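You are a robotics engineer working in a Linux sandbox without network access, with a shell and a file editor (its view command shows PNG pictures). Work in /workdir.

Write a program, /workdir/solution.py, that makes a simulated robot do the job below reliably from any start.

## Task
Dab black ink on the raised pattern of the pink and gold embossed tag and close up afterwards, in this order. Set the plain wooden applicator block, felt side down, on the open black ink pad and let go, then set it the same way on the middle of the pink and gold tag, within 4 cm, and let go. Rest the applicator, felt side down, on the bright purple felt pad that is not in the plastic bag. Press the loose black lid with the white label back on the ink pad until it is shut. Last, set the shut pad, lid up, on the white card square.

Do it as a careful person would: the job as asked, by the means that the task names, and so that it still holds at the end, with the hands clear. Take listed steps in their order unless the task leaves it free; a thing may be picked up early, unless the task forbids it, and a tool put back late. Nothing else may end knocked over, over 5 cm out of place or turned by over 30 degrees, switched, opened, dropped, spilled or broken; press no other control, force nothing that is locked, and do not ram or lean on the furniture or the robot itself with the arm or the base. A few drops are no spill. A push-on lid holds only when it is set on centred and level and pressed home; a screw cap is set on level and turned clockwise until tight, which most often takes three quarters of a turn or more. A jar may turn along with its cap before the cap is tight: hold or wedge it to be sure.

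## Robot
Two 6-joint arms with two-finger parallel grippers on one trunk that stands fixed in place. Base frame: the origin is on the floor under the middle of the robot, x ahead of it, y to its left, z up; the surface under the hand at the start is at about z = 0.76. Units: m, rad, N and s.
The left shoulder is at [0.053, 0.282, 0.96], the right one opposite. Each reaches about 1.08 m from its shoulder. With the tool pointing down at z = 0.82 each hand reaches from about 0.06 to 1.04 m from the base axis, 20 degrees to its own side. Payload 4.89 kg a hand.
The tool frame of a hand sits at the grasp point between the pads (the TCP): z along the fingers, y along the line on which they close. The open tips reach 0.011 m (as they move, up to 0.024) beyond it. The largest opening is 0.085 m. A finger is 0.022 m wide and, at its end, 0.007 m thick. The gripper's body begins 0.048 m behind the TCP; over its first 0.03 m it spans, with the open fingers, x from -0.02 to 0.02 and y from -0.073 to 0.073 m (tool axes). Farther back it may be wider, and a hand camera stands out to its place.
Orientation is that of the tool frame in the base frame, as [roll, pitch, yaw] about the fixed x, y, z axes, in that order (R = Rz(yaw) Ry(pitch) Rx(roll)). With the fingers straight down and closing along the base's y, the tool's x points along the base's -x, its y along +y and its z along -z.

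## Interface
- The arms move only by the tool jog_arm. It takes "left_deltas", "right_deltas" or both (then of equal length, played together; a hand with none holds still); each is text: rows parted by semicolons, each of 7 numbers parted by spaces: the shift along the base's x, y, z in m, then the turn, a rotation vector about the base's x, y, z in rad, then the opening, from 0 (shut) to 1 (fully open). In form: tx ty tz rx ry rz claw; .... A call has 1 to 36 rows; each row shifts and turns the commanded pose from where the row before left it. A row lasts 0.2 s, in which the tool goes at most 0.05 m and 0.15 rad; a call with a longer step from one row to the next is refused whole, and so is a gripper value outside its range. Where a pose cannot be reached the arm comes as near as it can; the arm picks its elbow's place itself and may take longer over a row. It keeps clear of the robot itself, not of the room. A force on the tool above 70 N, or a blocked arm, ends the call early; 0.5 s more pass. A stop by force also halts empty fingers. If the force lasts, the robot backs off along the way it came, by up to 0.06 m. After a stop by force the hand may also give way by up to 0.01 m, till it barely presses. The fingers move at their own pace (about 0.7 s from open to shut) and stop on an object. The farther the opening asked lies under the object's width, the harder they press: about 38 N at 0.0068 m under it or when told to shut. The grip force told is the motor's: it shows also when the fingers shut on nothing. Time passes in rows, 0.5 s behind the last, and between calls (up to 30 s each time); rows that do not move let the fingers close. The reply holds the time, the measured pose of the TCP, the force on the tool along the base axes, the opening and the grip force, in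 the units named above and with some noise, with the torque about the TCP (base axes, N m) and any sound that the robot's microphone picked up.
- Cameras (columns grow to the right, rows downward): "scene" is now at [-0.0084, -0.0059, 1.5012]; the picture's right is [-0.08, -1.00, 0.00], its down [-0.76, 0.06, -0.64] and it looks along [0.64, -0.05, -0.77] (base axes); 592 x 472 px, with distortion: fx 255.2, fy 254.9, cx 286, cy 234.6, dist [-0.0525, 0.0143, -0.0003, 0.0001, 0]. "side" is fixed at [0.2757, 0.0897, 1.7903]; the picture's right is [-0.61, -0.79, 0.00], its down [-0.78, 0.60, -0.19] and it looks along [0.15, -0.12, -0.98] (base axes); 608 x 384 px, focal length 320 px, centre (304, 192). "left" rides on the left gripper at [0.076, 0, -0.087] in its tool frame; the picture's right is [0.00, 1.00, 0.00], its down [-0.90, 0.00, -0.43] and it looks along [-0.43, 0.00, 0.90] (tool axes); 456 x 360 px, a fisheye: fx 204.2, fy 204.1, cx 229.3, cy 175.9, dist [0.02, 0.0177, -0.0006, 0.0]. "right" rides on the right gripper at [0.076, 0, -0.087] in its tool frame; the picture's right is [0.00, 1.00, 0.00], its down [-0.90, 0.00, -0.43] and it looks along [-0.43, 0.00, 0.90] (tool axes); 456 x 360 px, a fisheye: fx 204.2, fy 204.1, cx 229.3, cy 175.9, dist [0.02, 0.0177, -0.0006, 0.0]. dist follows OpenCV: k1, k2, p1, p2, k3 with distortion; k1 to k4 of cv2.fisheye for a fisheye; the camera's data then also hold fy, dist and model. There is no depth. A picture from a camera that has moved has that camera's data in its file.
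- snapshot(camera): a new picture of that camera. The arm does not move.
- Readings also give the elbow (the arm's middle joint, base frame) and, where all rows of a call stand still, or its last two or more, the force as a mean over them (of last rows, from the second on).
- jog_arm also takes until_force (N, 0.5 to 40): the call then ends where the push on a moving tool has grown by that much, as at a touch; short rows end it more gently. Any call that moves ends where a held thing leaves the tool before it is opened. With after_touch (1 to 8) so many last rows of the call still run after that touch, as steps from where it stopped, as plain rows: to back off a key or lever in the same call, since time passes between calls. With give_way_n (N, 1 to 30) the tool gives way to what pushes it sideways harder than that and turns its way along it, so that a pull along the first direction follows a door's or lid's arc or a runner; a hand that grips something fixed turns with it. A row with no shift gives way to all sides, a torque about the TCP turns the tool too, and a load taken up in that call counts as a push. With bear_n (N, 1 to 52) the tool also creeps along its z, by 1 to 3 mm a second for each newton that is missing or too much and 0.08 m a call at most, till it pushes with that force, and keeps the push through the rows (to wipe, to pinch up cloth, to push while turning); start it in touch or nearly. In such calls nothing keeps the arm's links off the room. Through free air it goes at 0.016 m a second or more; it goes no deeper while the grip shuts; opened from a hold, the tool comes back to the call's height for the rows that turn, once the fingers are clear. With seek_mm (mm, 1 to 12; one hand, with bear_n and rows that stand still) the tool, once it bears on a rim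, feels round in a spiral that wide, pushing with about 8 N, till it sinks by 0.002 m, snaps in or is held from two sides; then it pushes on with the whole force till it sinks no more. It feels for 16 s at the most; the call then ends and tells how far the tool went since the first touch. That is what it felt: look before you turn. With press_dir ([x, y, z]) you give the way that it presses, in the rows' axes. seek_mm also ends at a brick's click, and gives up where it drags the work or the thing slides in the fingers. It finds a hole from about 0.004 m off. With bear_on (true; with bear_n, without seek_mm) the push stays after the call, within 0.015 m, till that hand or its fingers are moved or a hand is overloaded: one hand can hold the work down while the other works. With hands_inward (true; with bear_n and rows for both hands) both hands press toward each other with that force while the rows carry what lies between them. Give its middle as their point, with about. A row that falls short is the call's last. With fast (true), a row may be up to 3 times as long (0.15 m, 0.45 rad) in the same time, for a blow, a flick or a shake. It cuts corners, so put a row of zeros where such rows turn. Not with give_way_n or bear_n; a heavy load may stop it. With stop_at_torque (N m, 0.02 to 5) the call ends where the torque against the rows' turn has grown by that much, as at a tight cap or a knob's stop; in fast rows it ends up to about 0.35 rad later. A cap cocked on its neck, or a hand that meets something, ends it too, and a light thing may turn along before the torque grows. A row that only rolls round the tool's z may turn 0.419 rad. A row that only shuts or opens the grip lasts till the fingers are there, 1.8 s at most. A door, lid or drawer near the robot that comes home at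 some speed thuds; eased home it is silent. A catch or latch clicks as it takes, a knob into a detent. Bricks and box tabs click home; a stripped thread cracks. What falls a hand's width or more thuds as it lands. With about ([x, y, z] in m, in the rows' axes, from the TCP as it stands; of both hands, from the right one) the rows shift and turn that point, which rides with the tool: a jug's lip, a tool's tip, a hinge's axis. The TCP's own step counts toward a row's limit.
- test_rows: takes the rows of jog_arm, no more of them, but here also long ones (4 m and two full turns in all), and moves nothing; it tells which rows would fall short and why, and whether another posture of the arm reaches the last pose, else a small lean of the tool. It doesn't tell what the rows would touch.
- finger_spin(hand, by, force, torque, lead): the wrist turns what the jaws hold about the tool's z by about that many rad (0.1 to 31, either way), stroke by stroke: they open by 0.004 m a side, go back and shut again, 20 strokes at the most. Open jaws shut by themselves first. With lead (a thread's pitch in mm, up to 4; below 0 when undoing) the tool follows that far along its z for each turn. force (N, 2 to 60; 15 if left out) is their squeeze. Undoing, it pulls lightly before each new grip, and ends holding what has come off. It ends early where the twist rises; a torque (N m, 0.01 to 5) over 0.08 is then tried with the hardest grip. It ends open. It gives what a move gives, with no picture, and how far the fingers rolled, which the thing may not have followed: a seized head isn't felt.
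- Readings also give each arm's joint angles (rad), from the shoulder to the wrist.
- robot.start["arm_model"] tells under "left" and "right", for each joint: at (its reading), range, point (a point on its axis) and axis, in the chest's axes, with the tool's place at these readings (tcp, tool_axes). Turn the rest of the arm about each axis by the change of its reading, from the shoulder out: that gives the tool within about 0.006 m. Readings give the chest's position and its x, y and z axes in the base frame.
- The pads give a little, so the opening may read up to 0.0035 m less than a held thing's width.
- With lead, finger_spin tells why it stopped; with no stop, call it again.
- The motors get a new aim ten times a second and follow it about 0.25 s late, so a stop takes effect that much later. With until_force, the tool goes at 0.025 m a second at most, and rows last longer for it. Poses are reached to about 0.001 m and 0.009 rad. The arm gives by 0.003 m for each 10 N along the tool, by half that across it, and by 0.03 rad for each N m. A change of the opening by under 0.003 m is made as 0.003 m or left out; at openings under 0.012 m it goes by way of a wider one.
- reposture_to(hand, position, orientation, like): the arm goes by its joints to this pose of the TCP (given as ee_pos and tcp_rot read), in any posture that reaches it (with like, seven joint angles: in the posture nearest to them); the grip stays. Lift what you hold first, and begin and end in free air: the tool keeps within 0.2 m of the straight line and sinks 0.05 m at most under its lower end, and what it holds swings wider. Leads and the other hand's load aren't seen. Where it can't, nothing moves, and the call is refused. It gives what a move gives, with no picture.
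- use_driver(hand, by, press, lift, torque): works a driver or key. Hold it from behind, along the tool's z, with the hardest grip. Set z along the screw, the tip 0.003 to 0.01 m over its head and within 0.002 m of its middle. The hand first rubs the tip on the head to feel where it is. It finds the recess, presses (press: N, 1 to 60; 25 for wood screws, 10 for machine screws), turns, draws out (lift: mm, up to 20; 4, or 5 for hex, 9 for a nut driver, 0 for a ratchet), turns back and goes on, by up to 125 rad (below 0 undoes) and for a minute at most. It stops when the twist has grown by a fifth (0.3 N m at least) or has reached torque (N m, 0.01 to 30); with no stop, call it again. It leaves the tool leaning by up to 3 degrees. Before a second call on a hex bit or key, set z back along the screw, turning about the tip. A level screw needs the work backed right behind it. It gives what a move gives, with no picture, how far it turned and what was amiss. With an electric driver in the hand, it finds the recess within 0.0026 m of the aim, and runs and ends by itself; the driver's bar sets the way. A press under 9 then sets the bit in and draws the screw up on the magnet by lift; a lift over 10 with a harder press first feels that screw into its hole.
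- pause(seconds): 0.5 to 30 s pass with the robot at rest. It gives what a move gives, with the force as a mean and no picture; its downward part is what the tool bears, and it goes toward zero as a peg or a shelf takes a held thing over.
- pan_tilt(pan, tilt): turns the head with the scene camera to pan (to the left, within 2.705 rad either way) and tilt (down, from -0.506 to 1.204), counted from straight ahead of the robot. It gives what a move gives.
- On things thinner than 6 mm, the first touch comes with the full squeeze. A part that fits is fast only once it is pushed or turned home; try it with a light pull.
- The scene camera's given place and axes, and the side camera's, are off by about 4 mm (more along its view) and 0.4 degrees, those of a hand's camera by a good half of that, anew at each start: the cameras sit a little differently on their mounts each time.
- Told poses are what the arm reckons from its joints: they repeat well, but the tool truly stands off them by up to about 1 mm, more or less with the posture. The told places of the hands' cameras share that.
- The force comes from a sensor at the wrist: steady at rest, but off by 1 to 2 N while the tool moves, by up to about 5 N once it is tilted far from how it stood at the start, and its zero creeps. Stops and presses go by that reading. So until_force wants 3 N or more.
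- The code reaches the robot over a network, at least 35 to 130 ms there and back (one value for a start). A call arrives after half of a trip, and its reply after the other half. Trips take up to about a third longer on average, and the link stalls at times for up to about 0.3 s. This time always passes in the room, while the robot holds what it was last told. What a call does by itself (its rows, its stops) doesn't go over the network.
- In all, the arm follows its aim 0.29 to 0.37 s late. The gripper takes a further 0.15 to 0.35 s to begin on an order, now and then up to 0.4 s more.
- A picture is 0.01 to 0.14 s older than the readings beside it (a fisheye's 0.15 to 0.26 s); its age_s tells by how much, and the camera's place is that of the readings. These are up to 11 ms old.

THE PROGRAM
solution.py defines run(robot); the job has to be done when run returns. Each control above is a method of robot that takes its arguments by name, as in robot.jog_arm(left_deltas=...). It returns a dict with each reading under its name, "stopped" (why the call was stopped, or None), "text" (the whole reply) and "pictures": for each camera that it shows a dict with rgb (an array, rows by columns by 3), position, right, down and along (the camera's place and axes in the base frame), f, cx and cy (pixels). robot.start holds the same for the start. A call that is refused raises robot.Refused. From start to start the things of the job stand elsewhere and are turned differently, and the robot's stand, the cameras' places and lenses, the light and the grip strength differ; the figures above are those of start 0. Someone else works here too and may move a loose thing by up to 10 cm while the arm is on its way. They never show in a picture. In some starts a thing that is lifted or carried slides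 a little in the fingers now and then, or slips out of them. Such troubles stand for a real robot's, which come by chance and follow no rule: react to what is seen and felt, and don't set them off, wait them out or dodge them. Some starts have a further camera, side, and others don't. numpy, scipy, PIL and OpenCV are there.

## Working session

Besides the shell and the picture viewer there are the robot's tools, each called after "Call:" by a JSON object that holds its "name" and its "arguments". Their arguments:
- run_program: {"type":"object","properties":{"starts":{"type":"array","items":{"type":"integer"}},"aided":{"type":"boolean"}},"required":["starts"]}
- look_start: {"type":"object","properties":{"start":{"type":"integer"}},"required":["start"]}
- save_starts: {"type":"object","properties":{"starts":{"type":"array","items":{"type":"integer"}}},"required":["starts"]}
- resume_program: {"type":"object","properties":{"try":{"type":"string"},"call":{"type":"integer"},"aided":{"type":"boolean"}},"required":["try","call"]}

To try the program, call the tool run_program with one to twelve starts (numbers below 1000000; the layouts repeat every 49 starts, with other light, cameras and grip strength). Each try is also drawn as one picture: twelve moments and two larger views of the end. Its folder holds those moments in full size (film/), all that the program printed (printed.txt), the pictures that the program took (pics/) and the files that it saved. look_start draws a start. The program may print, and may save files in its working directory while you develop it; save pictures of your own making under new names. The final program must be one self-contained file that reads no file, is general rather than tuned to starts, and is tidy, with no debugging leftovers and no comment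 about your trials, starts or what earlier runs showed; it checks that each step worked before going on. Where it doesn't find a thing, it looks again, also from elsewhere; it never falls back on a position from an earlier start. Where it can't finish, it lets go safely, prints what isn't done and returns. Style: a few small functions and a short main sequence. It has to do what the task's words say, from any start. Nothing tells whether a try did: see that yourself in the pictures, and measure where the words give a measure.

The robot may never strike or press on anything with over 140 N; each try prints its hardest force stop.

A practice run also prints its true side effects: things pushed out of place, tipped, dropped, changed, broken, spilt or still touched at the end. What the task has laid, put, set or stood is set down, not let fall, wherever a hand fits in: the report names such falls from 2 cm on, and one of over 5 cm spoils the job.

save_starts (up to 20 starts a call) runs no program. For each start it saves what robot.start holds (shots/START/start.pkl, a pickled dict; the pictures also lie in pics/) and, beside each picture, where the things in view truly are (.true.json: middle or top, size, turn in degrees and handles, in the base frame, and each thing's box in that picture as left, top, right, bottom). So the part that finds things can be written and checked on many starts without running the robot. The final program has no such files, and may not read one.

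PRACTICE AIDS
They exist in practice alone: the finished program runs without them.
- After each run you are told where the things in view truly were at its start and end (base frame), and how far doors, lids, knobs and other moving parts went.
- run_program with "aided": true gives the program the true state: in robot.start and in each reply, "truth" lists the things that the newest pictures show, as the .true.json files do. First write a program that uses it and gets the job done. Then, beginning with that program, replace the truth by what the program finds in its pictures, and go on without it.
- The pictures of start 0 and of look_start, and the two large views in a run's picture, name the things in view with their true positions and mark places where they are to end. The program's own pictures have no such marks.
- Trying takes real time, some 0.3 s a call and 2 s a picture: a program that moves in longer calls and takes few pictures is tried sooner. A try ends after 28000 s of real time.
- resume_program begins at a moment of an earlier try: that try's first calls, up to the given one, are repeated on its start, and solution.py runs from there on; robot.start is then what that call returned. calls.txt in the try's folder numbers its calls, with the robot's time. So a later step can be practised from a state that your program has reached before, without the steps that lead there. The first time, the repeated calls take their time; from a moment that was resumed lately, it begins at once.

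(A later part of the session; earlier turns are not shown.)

Call:
{"name": "run_program", "arguments": {"starts": [5392,5395,5399,5402,5403,5409,5418,5419,5422,5423,5424,5426], "aided": true}}

```text
start 5392: the program ran to its end; ended at 91 s after 31 calls; force stops 0; side effects: none; picture: runs/051_start5392/film.png
truly, at the start (base frame, m): wooden ink applicator middle [0.702, 0.139, 0.773], turned 78.0 degrees; black ink pad middle [0.613, -0.16, 0.768], turned -141.0 degrees; inked embossed tag middle [0.31, 0.179, 0.761], turned -153.0 degrees; purple felt pad middle [0.866, 0.124, 0.761], its own corners [[0.841, 0.131, 0.761], [0.866, 0.103, 0.761], [0.886, 0.113, 0.761], [0.868, 0.147, 0.761]], 100% lying open; white mount board square middle [0.447, -0.208, 0.761], turned -172.0 degrees; press lever middle [0.818, -0.385, 0.997], turned to -0.0 degrees (shut 0.0, open 80.0); upper die middle [0.762, -0.385, 0.848], slid to -0.0 (shut 0.0, open 0.038); embossing press middle [0.77, -0.385, 0.837], turned -90.0 degrees; fluted lid middle [0.621, 0.339, 0.78], turned -120.0 degrees; smooth foil tag middle [0.78, -0.211, 0.761], turned -94.0 degrees; stained craft sheet middle [0.698, 0.125, 0.761], its own corners [[0.552, 0.226, 0.76], [0.566, 0.006, 0.76], [0.844, 0.024, 0.76], [0.83, 0.244, 0.76]], 100% lying open; speckled grey felt pad middle [0.776, 0.245, 0.762], its own corners [[0.753, 0.261, 0.761], [0.754, 0.232, 0.762], [0.798, 0.23, 0.762], [0.798, 0.258, 0.761]], 100% lying open; green felt pad middle [0.744, 0.335, 0.77], its own corners [[0.723, 0.345, 0.766], [0.739, 0.313, 0.771], [0.764, 0.323, 0.774], [0.751, 0.357, 0.77]], 100% lying open; tan felt pad middle [0.74, 0.337, 0.767], its own corners [[0.722, 0.353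, 0.763], [0.734, 0.316, 0.768], [0.757, 0.323, 0.771], [0.749, 0.359, 0.766]], 100% lying open; clean felt pad middle [0.752, 0.329, 0.767], its own corners [[0.742, 0.343, 0.764], [0.739, 0.314, 0.766], [0.762, 0.314, 0.769], [0.767, 0.344, 0.769]], 100% lying open; clean felt pad middle [0.745, 0.327, 0.763], its own corners [[0.735, 0.348, 0.762], [0.721, 0.326, 0.764], [0.755, 0.307, 0.765], [0.77, 0.328, 0.762]], 100% lying open
truly, at the end (base frame, m): wooden ink applicator middle [0.62, 0.191, 0.774], turned 78.0 degrees; black ink pad middle [0.613, -0.16, 0.768], turned -141.0 degrees; inked embossed tag middle [0.31, 0.179, 0.761], turned -153.0 degrees; purple felt pad middle [0.866, 0.124, 0.761], its own corners [[0.841, 0.131, 0.761], [0.866, 0.103, 0.761], [0.886, 0.113, 0.761], [0.868, 0.147, 0.761]], 100% lying open; white mount board square middle [0.447, -0.208, 0.761], turned -172.0 degrees; fluted lid middle [0.621, 0.339, 0.78], turned -120.0 degrees; embossing powder jar middle [0.621, 0.339, 0.771], turned -120.0 degrees; foil tape roll middle [0.706, 0.397, 0.768], turned -90.0 degrees
truly, parts that move: press lever turns from 0 (shut) to 80 (open) degrees: -0 at the start, -0 to -0 on the way, -0 at the end; upper die slides from 0 (shut) to 38 (open) mm: -0 at the start, -0 to -0 on the way, -0 at the end; heat tool switch slides from 0 (shut) to 10 (open) mm: 0 at the start, 0 to 0 on the way, 0 at the end

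start 5395: the program ran to its end; ended at 106 s after 35 calls; force stops 0; side effects: none; picture: runs/051_start5395/film.png
truly, at the start (base frame, m): wooden ink applicator middle [0.69, 0.15, 0.773], turned 159.0 degrees; black ink pad middle [0.7, -0.175, 0.768], turned -43.0 degrees; inked embossed tag middle [0.462, 0.23, 0.761], turned 32.0 degrees; purple felt pad middle [0.966, 0.124, 0.761], its own corners [[0.941, 0.131, 0.761], [0.966, 0.103, 0.761], [0.986, 0.113, 0.761], [0.968, 0.147, 0.761]], 100% lying open; white mount board square middle [0.448, -0.163, 0.761], turned -19.0 degrees; ink pad lid middle [0.52, 0.0, 0.766], turned -90.0 degrees; fluted lid middle [0.721, 0.339, 0.78], turned -120.0 degrees; embossing powder jar middle [0.721, 0.339, 0.771], turned -120.0 degrees; lamp head middle [0.835, 0.397, 1.303], turned to -0.0 degrees (shut -30.0, open 30.0); foil tape roll middle [0.806, 0.397, 0.768], turned -90.0 degrees; green felt pad middle [0.844, 0.335, 0.77], its own corners [[0.823, 0.345, 0.766], [0.839, 0.313, 0.771], [0.864, 0.323, 0.774], [0.851, 0.357, 0.77]], 100% lying open; clean felt pad middle [0.845, 0.327, 0.763], its own corners [[0.835, 0.348, 0.762], [0.821, 0.326, 0.764], [0.855, 0.306, 0.765], [0.87, 0.328, 0.762]], 100% lying open; magenta felt pad middle [0.857, 0.359, 0.765], its own corners [[0.848, 0.372, 0.762], [0.835, 0.352, 0.762], [0.867, 0.344, 0.767], [0.879, 0.366, 0.768]], 100% lying open; embossed silver tag middle [0.855, -0.099, 0.761], turned -82.0 degrees; clear plastic bag middle [0.893, 0.36, 0.766]; stained craft sheet middle [0.798, 0.125, 0.76], its own corners [[0.652, 0.226, 0.76], [0.666, 0.006, 0.76], [0.944, 0.024, 0.76], [0.93, 0.244, 0.76]], 100% lying open
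truly, at the end (base frame, m): wooden ink applicator middle [0.591, 0.273, 0.77], turned 159.0 degrees; black ink pad middle [0.7, -0.175, 0.768], turned -43.0 degrees; inked embossed tag middle [0.462, 0.23, 0.761], turned 32.0 degrees; purple felt pad middle [0.966, 0.124, 0.761], its own corners [[0.941, 0.131, 0.761], [0.966, 0.103, 0.761], [0.986, 0.113, 0.761], [0.968, 0.147, 0.761]], 100% lying open; white mount board square middle [0.448, -0.163, 0.761], turned -19.0 degrees
truly, parts that move: lamp head turns from -30 (shut) to 30 (open) degrees: -0 at the start, -0 to -0 on the way, -0 at the end; upper die slides from 0 (shut) to 38 (open) mm: -0 at the start, -0 to -0 on the way, -0 at the end; press lever turns from 0 (shut) to 80 (open) degrees: -0 at the start, -0 to -0 on the way, -0 at the end

start 5399: the program ran to its end; ended at 117 s after 37 calls; force stops 0; side effects: none; picture: runs/051_start5399/film.png
truly, at the start (base frame, m): wooden ink applicator middle [0.801, 0.137, 0.773], turned -56.0 degrees; black ink pad middle [0.648, -0.203, 0.768], turned -39.0 degrees; inked embossed tag middle [0.427, 0.329, 0.761], turned -126.0 degrees; purple felt pad middle [0.916, 0.124, 0.761], its own corners [[0.891, 0.131, 0.761], [0.916, 0.103, 0.761], [0.936, 0.113, 0.761], [0.918, 0.147, 0.761]], 100% lying open; white mount board square middle [0.348, -0.076, 0.761], turned -152.0 degrees; fluted lid middle [0.671, 0.339, 0.78], turned -120.0 degrees; embossing powder jar middle [0.671, 0.339, 0.771], turned -120.0 degrees; green felt pad middle [0.794, 0.335, 0.77], its own corners [[0.773, 0.345, 0.766], [0.789, 0.313, 0.771], [0.814, 0.323, 0.774], [0.801, 0.357, 0.77]], 100% lying open; tan felt pad middle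 [0.79, 0.337, 0.767], its own corners [[0.772, 0.353, 0.763], [0.784, 0.316, 0.768], [0.807, 0.323, 0.771], [0.799, 0.359, 0.766]], 100% lying open; stained craft sheet middle [0.748, 0.125, 0.761], its own corners [[0.602, 0.226, 0.76], [0.616, 0.006, 0.76], [0.894, 0.024, 0.76], [0.88, 0.244, 0.76]], 100% lying open; foil tape roll middle [0.756, 0.397, 0.768], turned -90.0 degrees; clean felt pad middle [0.795, 0.327, 0.763], its own corners [[0.785, 0.348, 0.762], [0.771, 0.326, 0.764], [0.805, 0.306, 0.765], [0.82, 0.328, 0.762]], 100% lying open; clean felt pad middle [0.802, 0.329, 0.767], its own corners [[0.792, 0.343, 0.764], [0.789, 0.314, 0.766], [0.812, 0.314, 0.769], [0.817, 0.344, 0.769]], 100% lying open; speckled grey felt pad middle [0.826, 0.245, 0.762], its own corners [[0.803, 0.261, 0.761], [0.804, 0.232, 0.762], [0.848, 0.229, 0.762], [0.848, 0.258, 0.761]], 100% lying open; magenta felt pad middle [0.807, 0.359, 0.765], its own corners [[0.798, 0.372, 0.762], [0.785, 0.352, 0.762], [0.817, 0.344, 0.767], [0.829, 0.366, 0.768]], 100% lying open; black felt pad middle [0.844, 0.208, 0.762], its own corners [[0.825, 0.223, 0.762], [0.825, 0.195, 0.762], [0.861, 0.192, 0.762], [0.867, 0.222, 0.762]], 100% lying open
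truly, at the end (base frame, m): wooden ink applicator middle [0.699, 0.288, 0.773], turned -62.0 degrees; black ink pad middle [0.648, -0.203, 0.768], turned -39.0 degrees; inked embossed tag middle [0.427, 0.329, 0.761], turned -126.0 degrees; purple felt pad middle [0.916, 0.124, 0.761], its own corners [[0.891, 0.131, 0.761], [0.916, 0.103, 0.761], [0.936, 0.113, 0.761], [0.918, 0.147, 0.761]], 100% lying open; white mount board square middle [0.348, -0.076, 0.761], turned -152.0 degrees; fluted lid middle [0.67, 0.339, 0.78], turned -120.0 degrees; embossing powder jar middle [0.67, 0.339, 0.771], turned -120.0 degrees
truly, parts that move: press lever turns from 0 (shut) to 80 (open) degrees: -0 at the start, -0 to -0 on the way, -0 at the end; upper die slides from 0 (shut) to 38 (open) mm: -0 at the start, -0 to -0 on the way, -0 at the end; heat tool switch slides from 0 (shut) to 10 (open) mm: 0 at the start, 0 to 0 on the way, 0 at the end

start 5402: the program ran to its end; ended at 91 s after 32 calls; force stops 0; side effects: none; picture: runs/051_start5402/film.png
truly, at the start (base frame, m): wooden ink applicator middle [0.712, 0.058, 0.773], turned 109.0 degrees; black ink pad middle [0.576, -0.125, 0.768], turned -9.0 degrees; inked embossed tag middle [0.406, 0.248, 0.761], turned -135.0 degrees; purple felt pad middle [0.866, 0.124, 0.761], its own corners [[0.841, 0.131, 0.761], [0.866, 0.103, 0.761], [0.886, 0.113, 0.761], [0.868, 0.147, 0.761]], 100% lying open; white mount board square middle [0.362, -0.278, 0.761], turned 68.0 degrees; press lever middle [0.818, -0.385, 0.997], turned to -0.0 degrees (shut 0.0, open 80.0); upper die middle [0.762, -0.385, 0.848], slid to -0.0 (shut 0.0, open 0.038); fluted lid middle [0.621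, 0.339, 0.78], turned -120.0 degrees; embossing powder jar middle [0.621, 0.339, 0.771], turned -120.0 degrees; stained craft sheet middle [0.698, 0.125, 0.761], its own corners [[0.552, 0.226, 0.76], [0.566, 0.006, 0.76], [0.844, 0.024, 0.76], [0.83, 0.244, 0.76]], 100% lying open; embossing press middle [0.77, -0.385, 0.837], turned -90.0 degrees; ink pad lid middle [0.42, 0.0, 0.766], turned -90.0 degrees; smooth foil tag middle [0.78, -0.211, 0.761], turned -94.0 degrees; speckled grey felt pad middle [0.776, 0.245, 0.762], its own corners [[0.753, 0.261, 0.761], [0.754, 0.232, 0.762], [0.798, 0.23, 0.762], [0.798, 0.258, 0.761]], 100% lying open; green felt pad middle [0.744, 0.335, 0.77], its own corners [[0.723, 0.345, 0.766], [0.739, 0.313, 0.771], [0.764, 0.323, 0.774], [0.751, 0.357, 0.77]], 100% lying open; tan felt pad middle [0.74, 0.337, 0.767], its own corners [[0.722, 0.353, 0.763], [0.734, 0.316, 0.768], [0.757, 0.323, 0.771], [0.749, 0.359, 0.766]], 100% lying open
truly, at the end (base frame, m): wooden ink applicator middle [0.621, -0.028, 0.77], turned 109.0 degrees; black ink pad middle [0.576, -0.125, 0.768], turned -9.0 degrees; inked embossed tag middle [0.406, 0.248, 0.761], turned -135.0 degrees; purple felt pad middle [0.866, 0.124, 0.761], its own corners [[0.841, 0.131, 0.761], [0.866, 0.103, 0.761], [0.886, 0.113, 0.761], [0.868, 0.147, 0.761]], 100% lying open; white mount board square middle [0.362, -0.278, 0.761], turned 68.0 degrees; fluted lid middle [0.621, 0.339, 0.78], turned -120.0 degrees; embossing powder jar middle [0.621, 0.339, 0.771], turned -120.0 degrees; foil tape roll middle [0.706, 0.397, 0.768], turned -90.0 degrees; upper die middle [0.762, -0.385, 0.848], slid to -0.0 (shut 0.0, open 0.038)
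truly, parts that move: press lever turns from 0 (shut) to 80 (open) degrees: -0 at the start, -0 to -0 on the way, -0 at the end; upper die slides from 0 (shut) to 38 (open) mm: -0 at the start, -0 to -0 on the way, -0 at the end

start 5403: the program ran to its end; ended at 83 s after 30 calls; force stops 0; side effects: none; picture: runs/051_start5403/film.png
truly, at the start (base frame, m): wooden ink applicator middle [0.744, 0.057, 0.773], turned -67.0 degrees; black ink pad middle [0.672, -0.196, 0.768], turned -74.0 degrees; inked embossed tag middle [0.427, 0.297, 0.761], turned 174.0 degrees; purple felt pad middle [0.916, 0.124, 0.761], its own corners [[0.891, 0.131, 0.761], [0.916, 0.103, 0.761], [0.936, 0.113, 0.761], [0.918, 0.147, 0.761]], 100% lying open; white mount board square middle [0.386, -0.27, 0.761], turned 99.0 degrees; ink pad lid middle [0.47, 0.0, 0.766], turned -90.0 degrees; fluted lid middle [0.671, 0.339, 0.78], turned -120.0 degrees; embossing powder jar middle [0.671, 0.339, 0.771], turned -120.0 degrees; stained craft sheet middle [0.748, 0.125, 0.76], its own corners [[0.602, 0.226, 0.76], [0.616, 0.006, 0.76], [0.894, 0.024, 0.76], [0.88, 0.244, 0.76]], 100% lying open; upper die middle [0.812, -0.385, 0.848], slid to -0.0 (shut 0.0, open 0.038); press lever middle [0.868, -0.385, 0.997], turned to -0.0 degrees (shut 0.0, open 80.0); embossing press middle [0.82, -0.385, 0.837], turned -90.0 degrees; speckled grey felt pad middle [0.826, 0.245, 0.762], its own corners [[0.803, 0.261, 0.761], [0.804, 0.232, 0.762], [0.848, 0.229, 0.762], [0.848, 0.258, 0.761]], 100% lying open; smooth foil tag middle [0.83, -0.211, 0.761], turned -94.0 degrees; green felt pad middle [0.794, 0.335, 0.77], its own corners [[0.773, 0.345, 0.766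], [0.789, 0.313, 0.771], [0.814, 0.323, 0.774], [0.801, 0.357, 0.77]], 100% lying open; tan felt pad middle [0.79, 0.337, 0.767], its own corners [[0.772, 0.353, 0.763], [0.784, 0.316, 0.768], [0.807, 0.323, 0.771], [0.799, 0.359, 0.766]], 100% lying open
truly, at the end (base frame, m): wooden ink applicator middle [0.662, 0.004, 0.773], turned -67.0 degrees; black ink pad middle [0.672, -0.196, 0.768], turned -74.0 degrees; inked embossed tag middle [0.427, 0.297, 0.761], turned 174.0 degrees; purple felt pad middle [0.916, 0.124, 0.761], its own corners [[0.891, 0.131, 0.761], [0.916, 0.103, 0.761], [0.936, 0.113, 0.761], [0.918, 0.147, 0.761]], 100% lying open; white mount board square middle [0.386, -0.27, 0.761], turned 99.0 degrees; fluted lid middle [0.671, 0.339, 0.78], turned -120.0 degrees; embossing powder jar middle [0.671, 0.339, 0.771], turned -120.0 degrees
truly, parts that move: upper die slides from 0 (shut) to 38 (open) mm: -0 at the start, -0 to -0 on the way, -0 at the end; press lever turns from 0 (shut) to 80 (open) degrees: -0 at the start, -0 to -0 on the way, -0 at the end

start 5409: the program ran to its end; ended at 109 s after 36 calls; force stops 0; side effects: applicator tipped; picture: runs/051_start5409/film.png
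truly, at the start (base frame, m): wooden ink applicator middle [0.785, 0.2, 0.773], turned 55.0 degrees; black ink pad middle [0.644, -0.21, 0.768], turned -96.0 degrees; inked embossed tag middle [0.499, 0.451, 0.761], turned 31.0 degrees; purple felt pad middle [0.916, 0.174, 0.761], its own corners [[0.891, 0.181, 0.761], [0.916, 0.153, 0.761], [0.936, 0.163, 0.761], [0.918, 0.197, 0.761]], 100% lying open; white mount board square middle [0.358, 0.046, 0.761], turned 103.0 degrees; fluted lid middle [0.671, 0.389, 0.78], turned -120.0 degrees; embossing powder jar middle [0.671, 0.389, 0.771], turned -120.0 degrees; ink pad lid middle [0.47, 0.05, 0.766], turned -90.0 degrees; embossed silver tag middle [0.805, -0.049, 0.761], turned -82.0 degrees; foil tape roll middle [0.756, 0.447, 0.768], turned -90.0 degrees; green felt pad middle [0.794, 0.385, 0.77], its own corners [[0.773, 0.395, 0.766], [0.789, 0.363, 0.771], [0.814, 0.373, 0.774], [0.801, 0.407, 0.77]], 100% lying open; tan felt pad middle [0.79, 0.387, 0.767], its own corners [[0.772, 0.403, 0.763], [0.784, 0.366, 0.768], [0.807, 0.373, 0.771], [0.799, 0.409, 0.766]], 100% lying open; lamp head middle [0.785, 0.448, 1.303], turned to -0.0 degrees (shut -30.0, open 30.0); clean felt pad middle [0.795, 0.377, 0.763], its own corners [[0.785, 0.398, 0.762], [0.771, 0.376, 0.764], [0.805, 0.356, 0.765], [0.82, 0.378, 0.762]], 100% lying open; clean felt pad middle [0.802, 0.379, 0.767], its own corners [[0.792, 0.393, 0.764], [0.789, 0.364, 0.766], [0.812, 0.364, 0.769], [0.817, 0.394, 0.769]], 100% lying open; smooth foil tag middle [0.83, -0.161, 0.761], turned -94.0 degrees
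truly, at the end (base frame, m): wooden ink applicator middle [0.686, 0.332, 0.778], turned 35.0 degrees; black ink pad middle [0.644, -0.21, 0.768], turned -96.0 degrees; inked embossed tag middle [0.499, 0.451, 0.761], turned 31.0 degrees; purple felt pad middle [0.916, 0.174, 0.761], its own corners [[0.891, 0.181, 0.761], [0.916, 0.153, 0.761], [0.936, 0.163, 0.761], [0.918, 0.197, 0.761]], 100% lying open; white mount board square middle [0.358, 0.046, 0.761], turned 103.0 degrees; fluted lid middle [0.671, 0.389, 0.78], turned -120.0 degrees; embossing powder jar middle [0.671, 0.389, 0.771], turned -120.0 degrees
truly, parts that move: lamp head turns from -30 (shut) to 30 (open) degrees: -0 at the start, -0 to -0 on the way, -0 at the end; upper die slides from 0 (shut) to 38 (open) mm: -0 at the start, -0 to -0 on the way, -0 at the end; press lever turns from 0 (shut) to 80 (open) degrees: -0 at the start, -0 to -0 on the way, -0 at the end; heat tool switch slides from 0 (shut) to 10 (open) mm: 0 at the start, 0 to 0 on the way, 0 at the end

start 5418: the program ran to its end; ended at 111 s after 36 calls; force stops 0; side effects: none; picture: runs/051_start5418/film.png
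truly, at the start (base frame, m): wooden ink applicator middle [0.761, 0.106, 0.773], turned 40.0 degrees; black ink pad middle [0.621, -0.237, 0.768], turned -113.0 degrees; inked embossed tag middle [0.46, 0.238, 0.761], turned 63.0 degrees; purple felt pad middle [0.916, 0.124, 0.761], its own corners [[0.891, 0.131, 0.761], [0.916, 0.103, 0.761], [0.936, 0.113, 0.761], [0.918, 0.147, 0.761]], 100% lying open; white mount board square middle [0.455, -0.357, 0.761], turned -166.0 degrees; fluted lid middle [0.671, 0.339, 0.78], turned -120.0 degrees; green felt pad middle [0.794, 0.335, 0.77], its own corners [[0.773, 0.345, 0.766], [0.789, 0.313, 0.771], [0.814, 0.323, 0.774], [0.801, 0.357, 0.77]], 100% lying open; embossing powder jar middle [0.671, 0.339, 0.771], turned -120.0 degrees; tan felt pad middle [0.79, 0.337, 0.767], its own corners [[0.772, 0.353, 0.763], [0.784, 0.316, 0.768], [0.807, 0.323, 0.771], [0.799, 0.359, 0.766]], 100% lying open; clean felt pad middle [0.802, 0.329, 0.767], its own corners [[0.792, 0.343, 0.764], [0.789, 0.314, 0.766], [0.812, 0.314, 0.769], [0.817, 0.344, 0.769]], 100% lying open; clean felt pad middle [0.795, 0.327, 0.763], its own corners [[0.785, 0.348, 0.762], [0.771, 0.326, 0.764], [0.805, 0.306, 0.765], [0.82, 0.328, 0.762]], 100% lying open; speckled grey felt pad middle [0.826, 0.245, 0.762], its own corners [[0.803, 0.261, 0.761], [0.804, 0.232, 0.762], [0.848, 0.229, 0.762], [0.848, 0.258, 0.761]], 100% lying open; bottle cap middle [0.911, 0.239, 0.814], turned -86.0 degrees; magenta felt pad middle [0.807, 0.359, 0.765], its own corners [[0.798, 0.372, 0.762], [0.785, 0.352, 0.762], [0.817, 0.344, 0.767], [0.829, 0.366, 0.768]], 100% lying open; black felt pad middle [0.844, 0.208, 0.762], its own corners [[0.825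, 0.223, 0.762], [0.825, 0.195, 0.762], [0.861, 0.192, 0.762], [0.867, 0.222, 0.762]], 100% lying open; violet felt pad middle [0.844, 0.341, 0.767], its own corners [[0.823, 0.356, 0.77], [0.82, 0.326, 0.767], [0.865, 0.325, 0.765], [0.868, 0.357, 0.768]], 100% lying open
truly, at the end (base frame, m): wooden ink applicator middle [0.655, -0.054, 0.773], turned 40.0 degrees; black ink pad middle [0.621, -0.237, 0.768], turned -113.0 degrees; inked embossed tag middle [0.46, 0.238, 0.761], turned 63.0 degrees; purple felt pad middle [0.916, 0.124, 0.761], its own corners [[0.891, 0.131, 0.761], [0.916, 0.103, 0.761], [0.936, 0.113, 0.761], [0.918, 0.147, 0.761]], 100% lying open; white mount board square middle [0.455, -0.357, 0.761], turned -166.0 degrees; fluted lid middle [0.671, 0.339, 0.78], turned -120.0 degrees; embossing powder jar middle [0.671, 0.339, 0.771], turned -120.0 degrees
truly, parts that move: upper die slides from 0 (shut) to 38 (open) mm: -0 at the start, -0 to -0 on the way, -0 at the end; press lever turns from 0 (shut) to 80 (open) degrees: -0 at the start, -0 to -0 on the way, -0 at the end

start 5419: the program ran to its end; ended at 177 s after 71 calls; force stops 0; side effects: none; picture: runs/051_start5419/film.png
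truly, at the start (base frame, m): wooden ink applicator middle [0.674, 0.142, 0.773], turned 124.0 degrees; black ink pad middle [0.636, -0.233, 0.768], turned 93.0 degrees; inked embossed tag middle [0.434, 0.346, 0.761], turned -116.0 degrees; purple felt pad middle [0.916, 0.074, 0.761], its own corners [[0.891, 0.081, 0.761], [0.916, 0.053, 0.761], [0.936, 0.063, 0.761], [0.918, 0.097, 0.761]], 100% lying open; white mount board square middle [0.361, -0.19, 0.761], turned 151.0 degrees; fluted lid middle [0.671, 0.289, 0.78], turned -120.0 degrees; embossing powder jar middle [0.671, 0.289, 0.771], turned -120.0 degrees; upper die middle [0.812, -0.435, 0.848], slid to -0.0 (shut 0.0, open 0.038); press lever middle [0.868, -0.435, 0.997], turned to -0.0 degrees (shut 0.0, open 80.0); ink pad lid middle [0.47, -0.05, 0.766], turned -90.0 degrees; smooth foil tag middle [0.83, -0.261, 0.761], turned -94.0 degrees; embossed silver tag middle [0.805, -0.149, 0.761], turned -82.0 degrees; stained craft sheet middle [0.748, 0.075, 0.761], its own corners [[0.602, 0.176, 0.76], [0.616, -0.044, 0.76], [0.894, -0.026, 0.76], [0.88, 0.194, 0.76]], 100% lying open; foil tape roll middle [0.756, 0.347, 0.768], turned -90.0 degrees; embossing press middle [0.82, -0.435, 0.837], turned -90.0 degrees; green felt pad middle [0.794, 0.285, 0.77], its own corners [[0.773, 0.295, 0.766], [0.789, 0.263, 0.771], [0.813, 0.273, 0.774], [0.801, 0.307, 0.77]], 100% lying open
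truly, at the end (base frame, m): wooden ink applicator middle [0.581, 0.227, 0.77], turned 124.0 degrees; black ink pad middle [0.636, -0.233, 0.768], turned 93.0 degrees; inked embossed tag middle [0.434, 0.346, 0.761], turned -116.0 degrees; purple felt pad middle [0.916, 0.074, 0.761], its own corners [[0.891, 0.081, 0.761], [0.916, 0.053, 0.761], [0.936, 0.063, 0.761], [0.918, 0.097, 0.761]], 100% lying open; white mount board square middle [0.361, -0.19, 0.761], turned 151.0 degrees; fluted lid middle [0.671, 0.289, 0.78], turned -120.0 degrees
truly, parts that move: upper die slides from 0 (shut) to 38 (open) mm: -0 at the start, -0 to -0 on the way, -0 at the end; press lever turns from 0 (shut) to 80 (open) degrees: -0 at the start, -0 to -0 on the way, -0 at the end; heat tool switch slides from 0 (shut) to 10 (open) mm: 0 at the start, 0 to 0 on the way, 0 at the end

start 5422: the program ran to its end; ended at 84 s after 30 calls; force stops 0; side effects: none; picture: runs/051_start5422/film.png
truly, at the start (base frame, m): wooden ink applicator middle [0.693, 0.194, 0.773], turned 6.0 degrees; black ink pad middle [0.596, -0.069, 0.768], turned 25.0 degrees; inked embossed tag middle [0.468, 0.207, 0.761], turned -63.0 degrees; purple felt pad middle [0.916, 0.174, 0.761], its own corners [[0.891, 0.181, 0.761], [0.916, 0.153, 0.761], [0.936, 0.163, 0.761], [0.918, 0.197, 0.761]], 100% lying open; white mount board square middle [0.494, -0.23, 0.761], turned -75.0 degrees; press lever middle [0.868, -0.335, 0.997], turned to -0.0 degrees (shut 0.0, open 80.0); upper die middle [0.812, -0.335, 0.848], slid to -0.0 (shut 0.0, open 0.038); embossing press middle [0.82, -0.335, 0.837], turned -90.0 degrees; fluted lid middle [0.671, 0.389, 0.78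], turned -120.0 degrees; smooth foil tag middle [0.83, -0.161, 0.761], turned -94.0 degrees; embossing powder jar middle [0.671, 0.389, 0.771], turned -120.0 degrees; lamp head middle [0.785, 0.448, 1.303], turned to -0.0 degrees (shut -30.0, open 30.0); embossed silver tag middle [0.805, -0.049, 0.761], turned -82.0 degrees; foil tape roll middle [0.756, 0.447, 0.768], turned -90.0 degrees; green felt pad middle [0.794, 0.385, 0.77], its own corners [[0.773, 0.395, 0.766], [0.789, 0.363, 0.771], [0.814, 0.373, 0.774], [0.801, 0.407, 0.77]], 100% lying open; tan felt pad middle [0.79, 0.387, 0.767], its own corners [[0.772, 0.403, 0.763], [0.784, 0.366, 0.768], [0.807, 0.373, 0.771], [0.799, 0.409, 0.766]], 100% lying open
truly, at the end (base frame, m): wooden ink applicator middle [0.615, 0.228, 0.773], turned 6.0 degrees; black ink pad middle [0.596, -0.069, 0.768], turned 25.0 degrees; inked embossed tag middle [0.468, 0.207, 0.761], turned -63.0 degrees; purple felt pad middle [0.916, 0.174, 0.761], its own corners [[0.891, 0.181, 0.761], [0.916, 0.153, 0.761], [0.936, 0.163, 0.761], [0.918, 0.197, 0.761]], 100% lying open; white mount board square middle [0.494, -0.23, 0.761], turned -75.0 degrees; fluted lid middle [0.671, 0.389, 0.78], turned -120.0 degrees; embossing powder jar middle [0.671, 0.389, 0.771], turned -120.0 degrees
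truly, parts that move: press lever turns from 0 (shut) to 80 (open) degrees: -0 at the start, -0 to -0 on the way, -0 at the end; upper die slides from 0 (shut) to 38 (open) mm: -0 at the start, -0 to -0 on the way, -0 at the end; lamp head turns from -30 (shut) to 30 (open) degrees: -0 at the start, -0 to -0 on the way, -0 at the end; heat tool switch slides from 0 (shut) to 10 (open) mm: 0 at the start, 0 to 0 on the way, 0 at the end

start 5423: the program ran to its end; ended at 81 s after 30 calls; force stops 0; side effects: none; picture: runs/051_start5423/film.png
truly, at the start (base frame, m): wooden ink applicator middle [0.611, 0.132, 0.773], turned -101.0 degrees; black ink pad middle [0.561, -0.002, 0.768], turned -95.0 degrees; inked embossed tag middle [0.4, 0.396, 0.761], turned 111.0 degrees; purple felt pad middle [0.866, 0.174, 0.761], its own corners [[0.841, 0.181, 0.761], [0.866, 0.153, 0.761], [0.886, 0.163, 0.761], [0.868, 0.197, 0.761]], 100% lying open; white mount board square middle [0.482, -0.303, 0.761], turned -52.0 degrees; press lever middle [0.818, -0.335, 0.997], turned to -0.0 degrees (shut 0.0, open 80.0); upper die middle [0.762, -0.335, 0.848], slid to -0.0 (shut 0.0, open 0.038); fluted lid middle [0.621, 0.389, 0.78], turned -120.0 degrees; embossing powder jar middle [0.621, 0.389, 0.771], turned -120.0 degrees; foil tape roll middle [0.706, 0.447, 0.768], turned -90.0 degrees; embossing press middle [0.77, -0.335, 0.837], turned -90.0 degrees; lamp head middle [0.735, 0.448, 1.303], turned to -0.0 degrees (shut -30.0, open 30.0); green felt pad middle [0.744, 0.385, 0.77], its own corners [[0.723, 0.395, 0.766], [0.739, 0.363, 0.771], [0.764, 0.373, 0.774], [0.751, 0.407, 0.77]], 100% lying open; tan felt pad middle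 [0.74, 0.387, 0.767], its own corners [[0.722, 0.403, 0.763], [0.734, 0.366, 0.768], [0.757, 0.373, 0.771], [0.749, 0.409, 0.766]], 100% lying open; clean felt pad middle [0.752, 0.379, 0.767], its own corners [[0.742, 0.393, 0.764], [0.739, 0.364, 0.766], [0.762, 0.364, 0.769], [0.767, 0.394, 0.769]], 100% lying open; clean felt pad middle [0.745, 0.377, 0.763], its own corners [[0.735, 0.398, 0.762], [0.721, 0.376, 0.764], [0.755, 0.357, 0.765], [0.77, 0.378, 0.762]], 100% lying open
truly, at the end (base frame, m): wooden ink applicator middle [0.531, 0.079, 0.773], turned -101.0 degrees; black ink pad middle [0.561, -0.002, 0.768], turned -95.0 degrees; inked embossed tag middle [0.4, 0.396, 0.761], turned 111.0 degrees; purple felt pad middle [0.866, 0.174, 0.761], its own corners [[0.841, 0.181, 0.761], [0.866, 0.153, 0.761], [0.886, 0.163, 0.761], [0.868, 0.197, 0.761]], 100% lying open; white mount board square middle [0.482, -0.303, 0.761], turned -52.0 degrees; fluted lid middle [0.621, 0.389, 0.78], turned -120.0 degrees; embossing powder jar middle [0.621, 0.389, 0.771], turned -120.0 degrees; foil tape roll middle [0.706, 0.447, 0.768], turned -90.0 degrees
truly, parts that move: press lever turns from 0 (shut) to 80 (open) degrees: -0 at the start, -0 to -0 on the way, -0 at the end; upper die slides from 0 (shut) to 38 (open) mm: -0 at the start, -0 to -0 on the way, -0 at the end; lamp head turns from -30 (shut) to 30 (open) degrees: -0 at the start, -0 to -0 on the way, -0 at the end; heat tool switch slides from 0 (shut) to 10 (open) mm: 0 at the start, 0 to 0 on the way, 0 at the end

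start 5424: the program ran to its end; ended at 86 s after 30 calls; force stops 0; side effects: none; picture: runs/051_start5424/film.png
truly, at the start (base frame, m): wooden ink applicator middle [0.691, 0.156, 0.773], turned 13.0 degrees; black ink pad middle [0.611, -0.167, 0.768], turned -6.0 degrees; inked embossed tag middle [0.367, 0.292, 0.761], turned -67.0 degrees; purple felt pad middle [0.916, 0.124, 0.761], its own corners [[0.891, 0.131, 0.761], [0.916, 0.103, 0.761], [0.936, 0.113, 0.761], [0.918, 0.147, 0.761]], 100% lying open; white mount board square middle [0.366, -0.247, 0.761], turned -70.0 degrees; ink pad lid middle [0.47, 0.0, 0.766], turned -90.0 degrees; fluted lid middle [0.671, 0.339, 0.78], turned -120.0 degrees; embossing powder jar middle [0.671, 0.339, 0.771], turned -120.0 degrees; stained craft sheet middle [0.748, 0.125, 0.761], its own corners [[0.602, 0.226, 0.76], [0.616, 0.006, 0.76], [0.894, 0.024, 0.76], [0.88, 0.244, 0.76]], 100% lying open; lamp head middle [0.785, 0.398, 1.303], turned to -0.0 degrees (shut -30.0, open 30.0); green felt pad middle [0.794, 0.335, 0.77], its own corners [[0.773, 0.345, 0.766], [0.789, 0.313, 0.771], [0.814, 0.323, 0.774], [0.801, 0.357, 0.77]], 100% lying open; tan felt pad middle [0.79, 0.337, 0.767], its own corners [[0.772, 0.353, 0.763], [0.784, 0.316, 0.768], [0.807, 0.323, 0.771], [0.799, 0.359, 0.766]], 100% lying open; clean felt pad middle [0.802, 0.329, 0.767], its own corners [[0.792, 0.343, 0.764], [0.789, 0.314, 0.766], [0.812, 0.314, 0.769], [0.817, 0.344, 0.769]], 100% lying open; clean felt pad middle [0.795, 0.327, 0.763], its own corners [[0.785, 0.348, 0.762], [0.771, 0.326, 0.764], [0.805, 0.306, 0.765], [0.82, 0.328, 0.762]], 100% lying open; speckled grey felt pad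 middle [0.826, 0.245, 0.762], its own corners [[0.803, 0.261, 0.761], [0.804, 0.232, 0.762], [0.848, 0.23, 0.762], [0.848, 0.258, 0.761]], 100% lying open; embossed silver tag middle [0.805, -0.099, 0.761], turned -82.0 degrees
truly, at the end (base frame, m): wooden ink applicator middle [0.613, 0.19, 0.773], turned 13.0 degrees; black ink pad middle [0.611, -0.167, 0.768], turned -6.0 degrees; inked embossed tag middle [0.367, 0.292, 0.761], turned -67.0 degrees; purple felt pad middle [0.916, 0.124, 0.761], its own corners [[0.891, 0.131, 0.761], [0.916, 0.103, 0.761], [0.936, 0.113, 0.761], [0.918, 0.147, 0.761]], 100% lying open; white mount board square middle [0.366, -0.247, 0.761], turned -70.0 degrees; fluted lid middle [0.671, 0.339, 0.78], turned -120.0 degrees; embossing powder jar middle [0.671, 0.339, 0.771], turned -120.0 degrees
truly, parts that move: lamp head turns from -30 (shut) to 30 (open) degrees: -0 at the start, -0 to -0 on the way, -0 at the end; upper die slides from 0 (shut) to 38 (open) mm: -0 at the start, -0 to -0 on the way, -0 at the end; press lever turns from 0 (shut) to 80 (open) degrees: -0 at the start, -0 to -0 on the way, -0 at the end; heat tool switch slides from 0 (shut) to 10 (open) mm: 0 at the start, 0 to 0 on the way, 0 at the end

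start 5426: the program ran to its end; ended at 80 s after 29 calls; force stops 0; side effects: none; picture: runs/051_start5426/film.png
truly, at the start (base frame, m): wooden ink applicator middle [0.789, 0.101, 0.773], turned 157.0 degrees; black ink pad middle [0.575, -0.221, 0.768], turned -172.0 degrees; inked embossed tag middle [0.338, 0.142, 0.761], turned -3.0 degrees; purple felt pad middle [0.916, 0.124, 0.761], its own corners [[0.891, 0.131, 0.761], [0.916, 0.103, 0.761], [0.936, 0.113, 0.761], [0.918, 0.147, 0.761]], 100% lying open; white mount board square middle [0.472, -0.358, 0.761], turned -67.0 degrees; fluted lid middle [0.671, 0.339, 0.78], turned -120.0 degrees; embossing powder jar middle [0.671, 0.339, 0.771], turned -120.0 degrees; green felt pad middle [0.794, 0.335, 0.77], its own corners [[0.773, 0.345, 0.766], [0.789, 0.313, 0.771], [0.814, 0.323, 0.774], [0.801, 0.357, 0.77]], 100% lying open; tan felt pad middle [0.79, 0.337, 0.767], its own corners [[0.772, 0.353, 0.763], [0.784, 0.316, 0.768], [0.807, 0.323, 0.771], [0.799, 0.359, 0.766]], 100% lying open; clean felt pad middle [0.802, 0.329, 0.767], its own corners [[0.792, 0.343, 0.764], [0.789, 0.314, 0.766], [0.812, 0.314, 0.769], [0.817, 0.344, 0.769]], 100% lying open; clean felt pad middle [0.795, 0.327, 0.763], its own corners [[0.785, 0.348, 0.762], [0.771, 0.326, 0.764], [0.805, 0.306, 0.765], [0.82, 0.328, 0.762]], 100% lying open; foil tape roll middle [0.756, 0.397, 0.768], turned -90.0 degrees; speckled grey felt pad middle [0.826, 0.245, 0.762], its own corners [[0.803, 0.261, 0.761], [0.804, 0.232, 0.762], [0.848, 0.229, 0.762], [0.848, 0.258, 0.761]], 100% lying open; magenta felt pad middle [0.807, 0.359, 0.765], its own corners [[0.798, 0.372, 0.762], [0.785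, 0.352, 0.762], [0.817, 0.344, 0.767], [0.829, 0.366, 0.768]], 100% lying open; stained craft sheet middle [0.748, 0.125, 0.761], its own corners [[0.602, 0.226, 0.76], [0.616, 0.006, 0.76], [0.894, 0.024, 0.76], [0.88, 0.244, 0.76]], 100% lying open; violet felt pad middle [0.844, 0.341, 0.767], its own corners [[0.823, 0.356, 0.77], [0.82, 0.326, 0.767], [0.865, 0.325, 0.765], [0.868, 0.357, 0.768]], 100% lying open
truly, at the end (base frame, m): wooden ink applicator middle [0.71, 0.066, 0.774], turned 157.0 degrees; black ink pad middle [0.575, -0.221, 0.768], turned -172.0 degrees; inked embossed tag middle [0.338, 0.142, 0.761], turned -3.0 degrees; purple felt pad middle [0.916, 0.124, 0.761], its own corners [[0.891, 0.131, 0.761], [0.916, 0.103, 0.761], [0.936, 0.113, 0.761], [0.918, 0.147, 0.761]], 100% lying open; white mount board square middle [0.472, -0.358, 0.761], turned -67.0 degrees; fluted lid middle [0.671, 0.339, 0.78], turned -120.0 degrees; embossing powder jar middle [0.671, 0.339, 0.771], turned -120.0 degrees
truly, parts that move: press lever turns from 0 (shut) to 80 (open) degrees: -0 at the start, -0 to -0 on the way, -0 at the end; upper die slides from 0 (shut) to 38 (open) mm: -0 at the start, -0 to -0 on the way, -0 at the end
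```

```bash
cd /workdir/runs; grep "^X" 051*/log.txt | sed 's/.log.txt:X//' | sort -k2
```

```text
051_start5402 high LOST 0.77 [37, 6, 6, 6, 6, 6, 6, 6] 0.056 33 0.09 [-0.003 -0.003]
051_start5395 high LOST 0.77 [38, 8, 8, 8, 8, 8, 8, 8, 8, 8] 0.036 56 0.11 [0.001 0.002]
051_start5419 high LOST 0.77 [40, 38, 6, 6, 6, 6, 6, 6] 0.036 21 0.08 [-0.001  0.001]
051_start5424 high ok 0.773 [35, 35, 33, 3, 3] 0.036 89 0.12 [-0.002  0.003]
051_start5392 high ok 0.773 [37, 37, 43, 42, 4, 4] 0.056 -25 0.14 [-0.002  0.001]
051_start5399 high ok 0.799 [36, 35, 37, 37, 6, 6, 6, 6, 6, 6, 6, 6] 0.036 21 0.15 [-0.003  0.007]
051_start5422 low ok 0.773 [10, 10, 11, 0, 0] 0.036 83 0.13 [0.    0.001]
051_start5426 low ok 0.773 [11, 11, 11, 4, 4] 0.056 80 0.14 [0. 0.]
051_start5403 low ok 0.773 [12, 12, 11, 12, 1, 1] 0.056 37 0.1 [0. 0.]
051_start5423 low ok 0.773 [12, 12, 11, 13, 0, 0] 0.036 2 0.14 [0. 0.]
051_start5418 low ok 0.773 [13, 12, 11, 11, 9, 9, 9, 9, 9, 9, 9, 9] 0.036 -37 0.15 [ 0.01  -0.003]
051_start5409 low ok 0.8 [11, 16, 11, 6, 6, 6, 6, 6, 6, 6, 6] 0.056 -48 0.13 [0. 0.]
```

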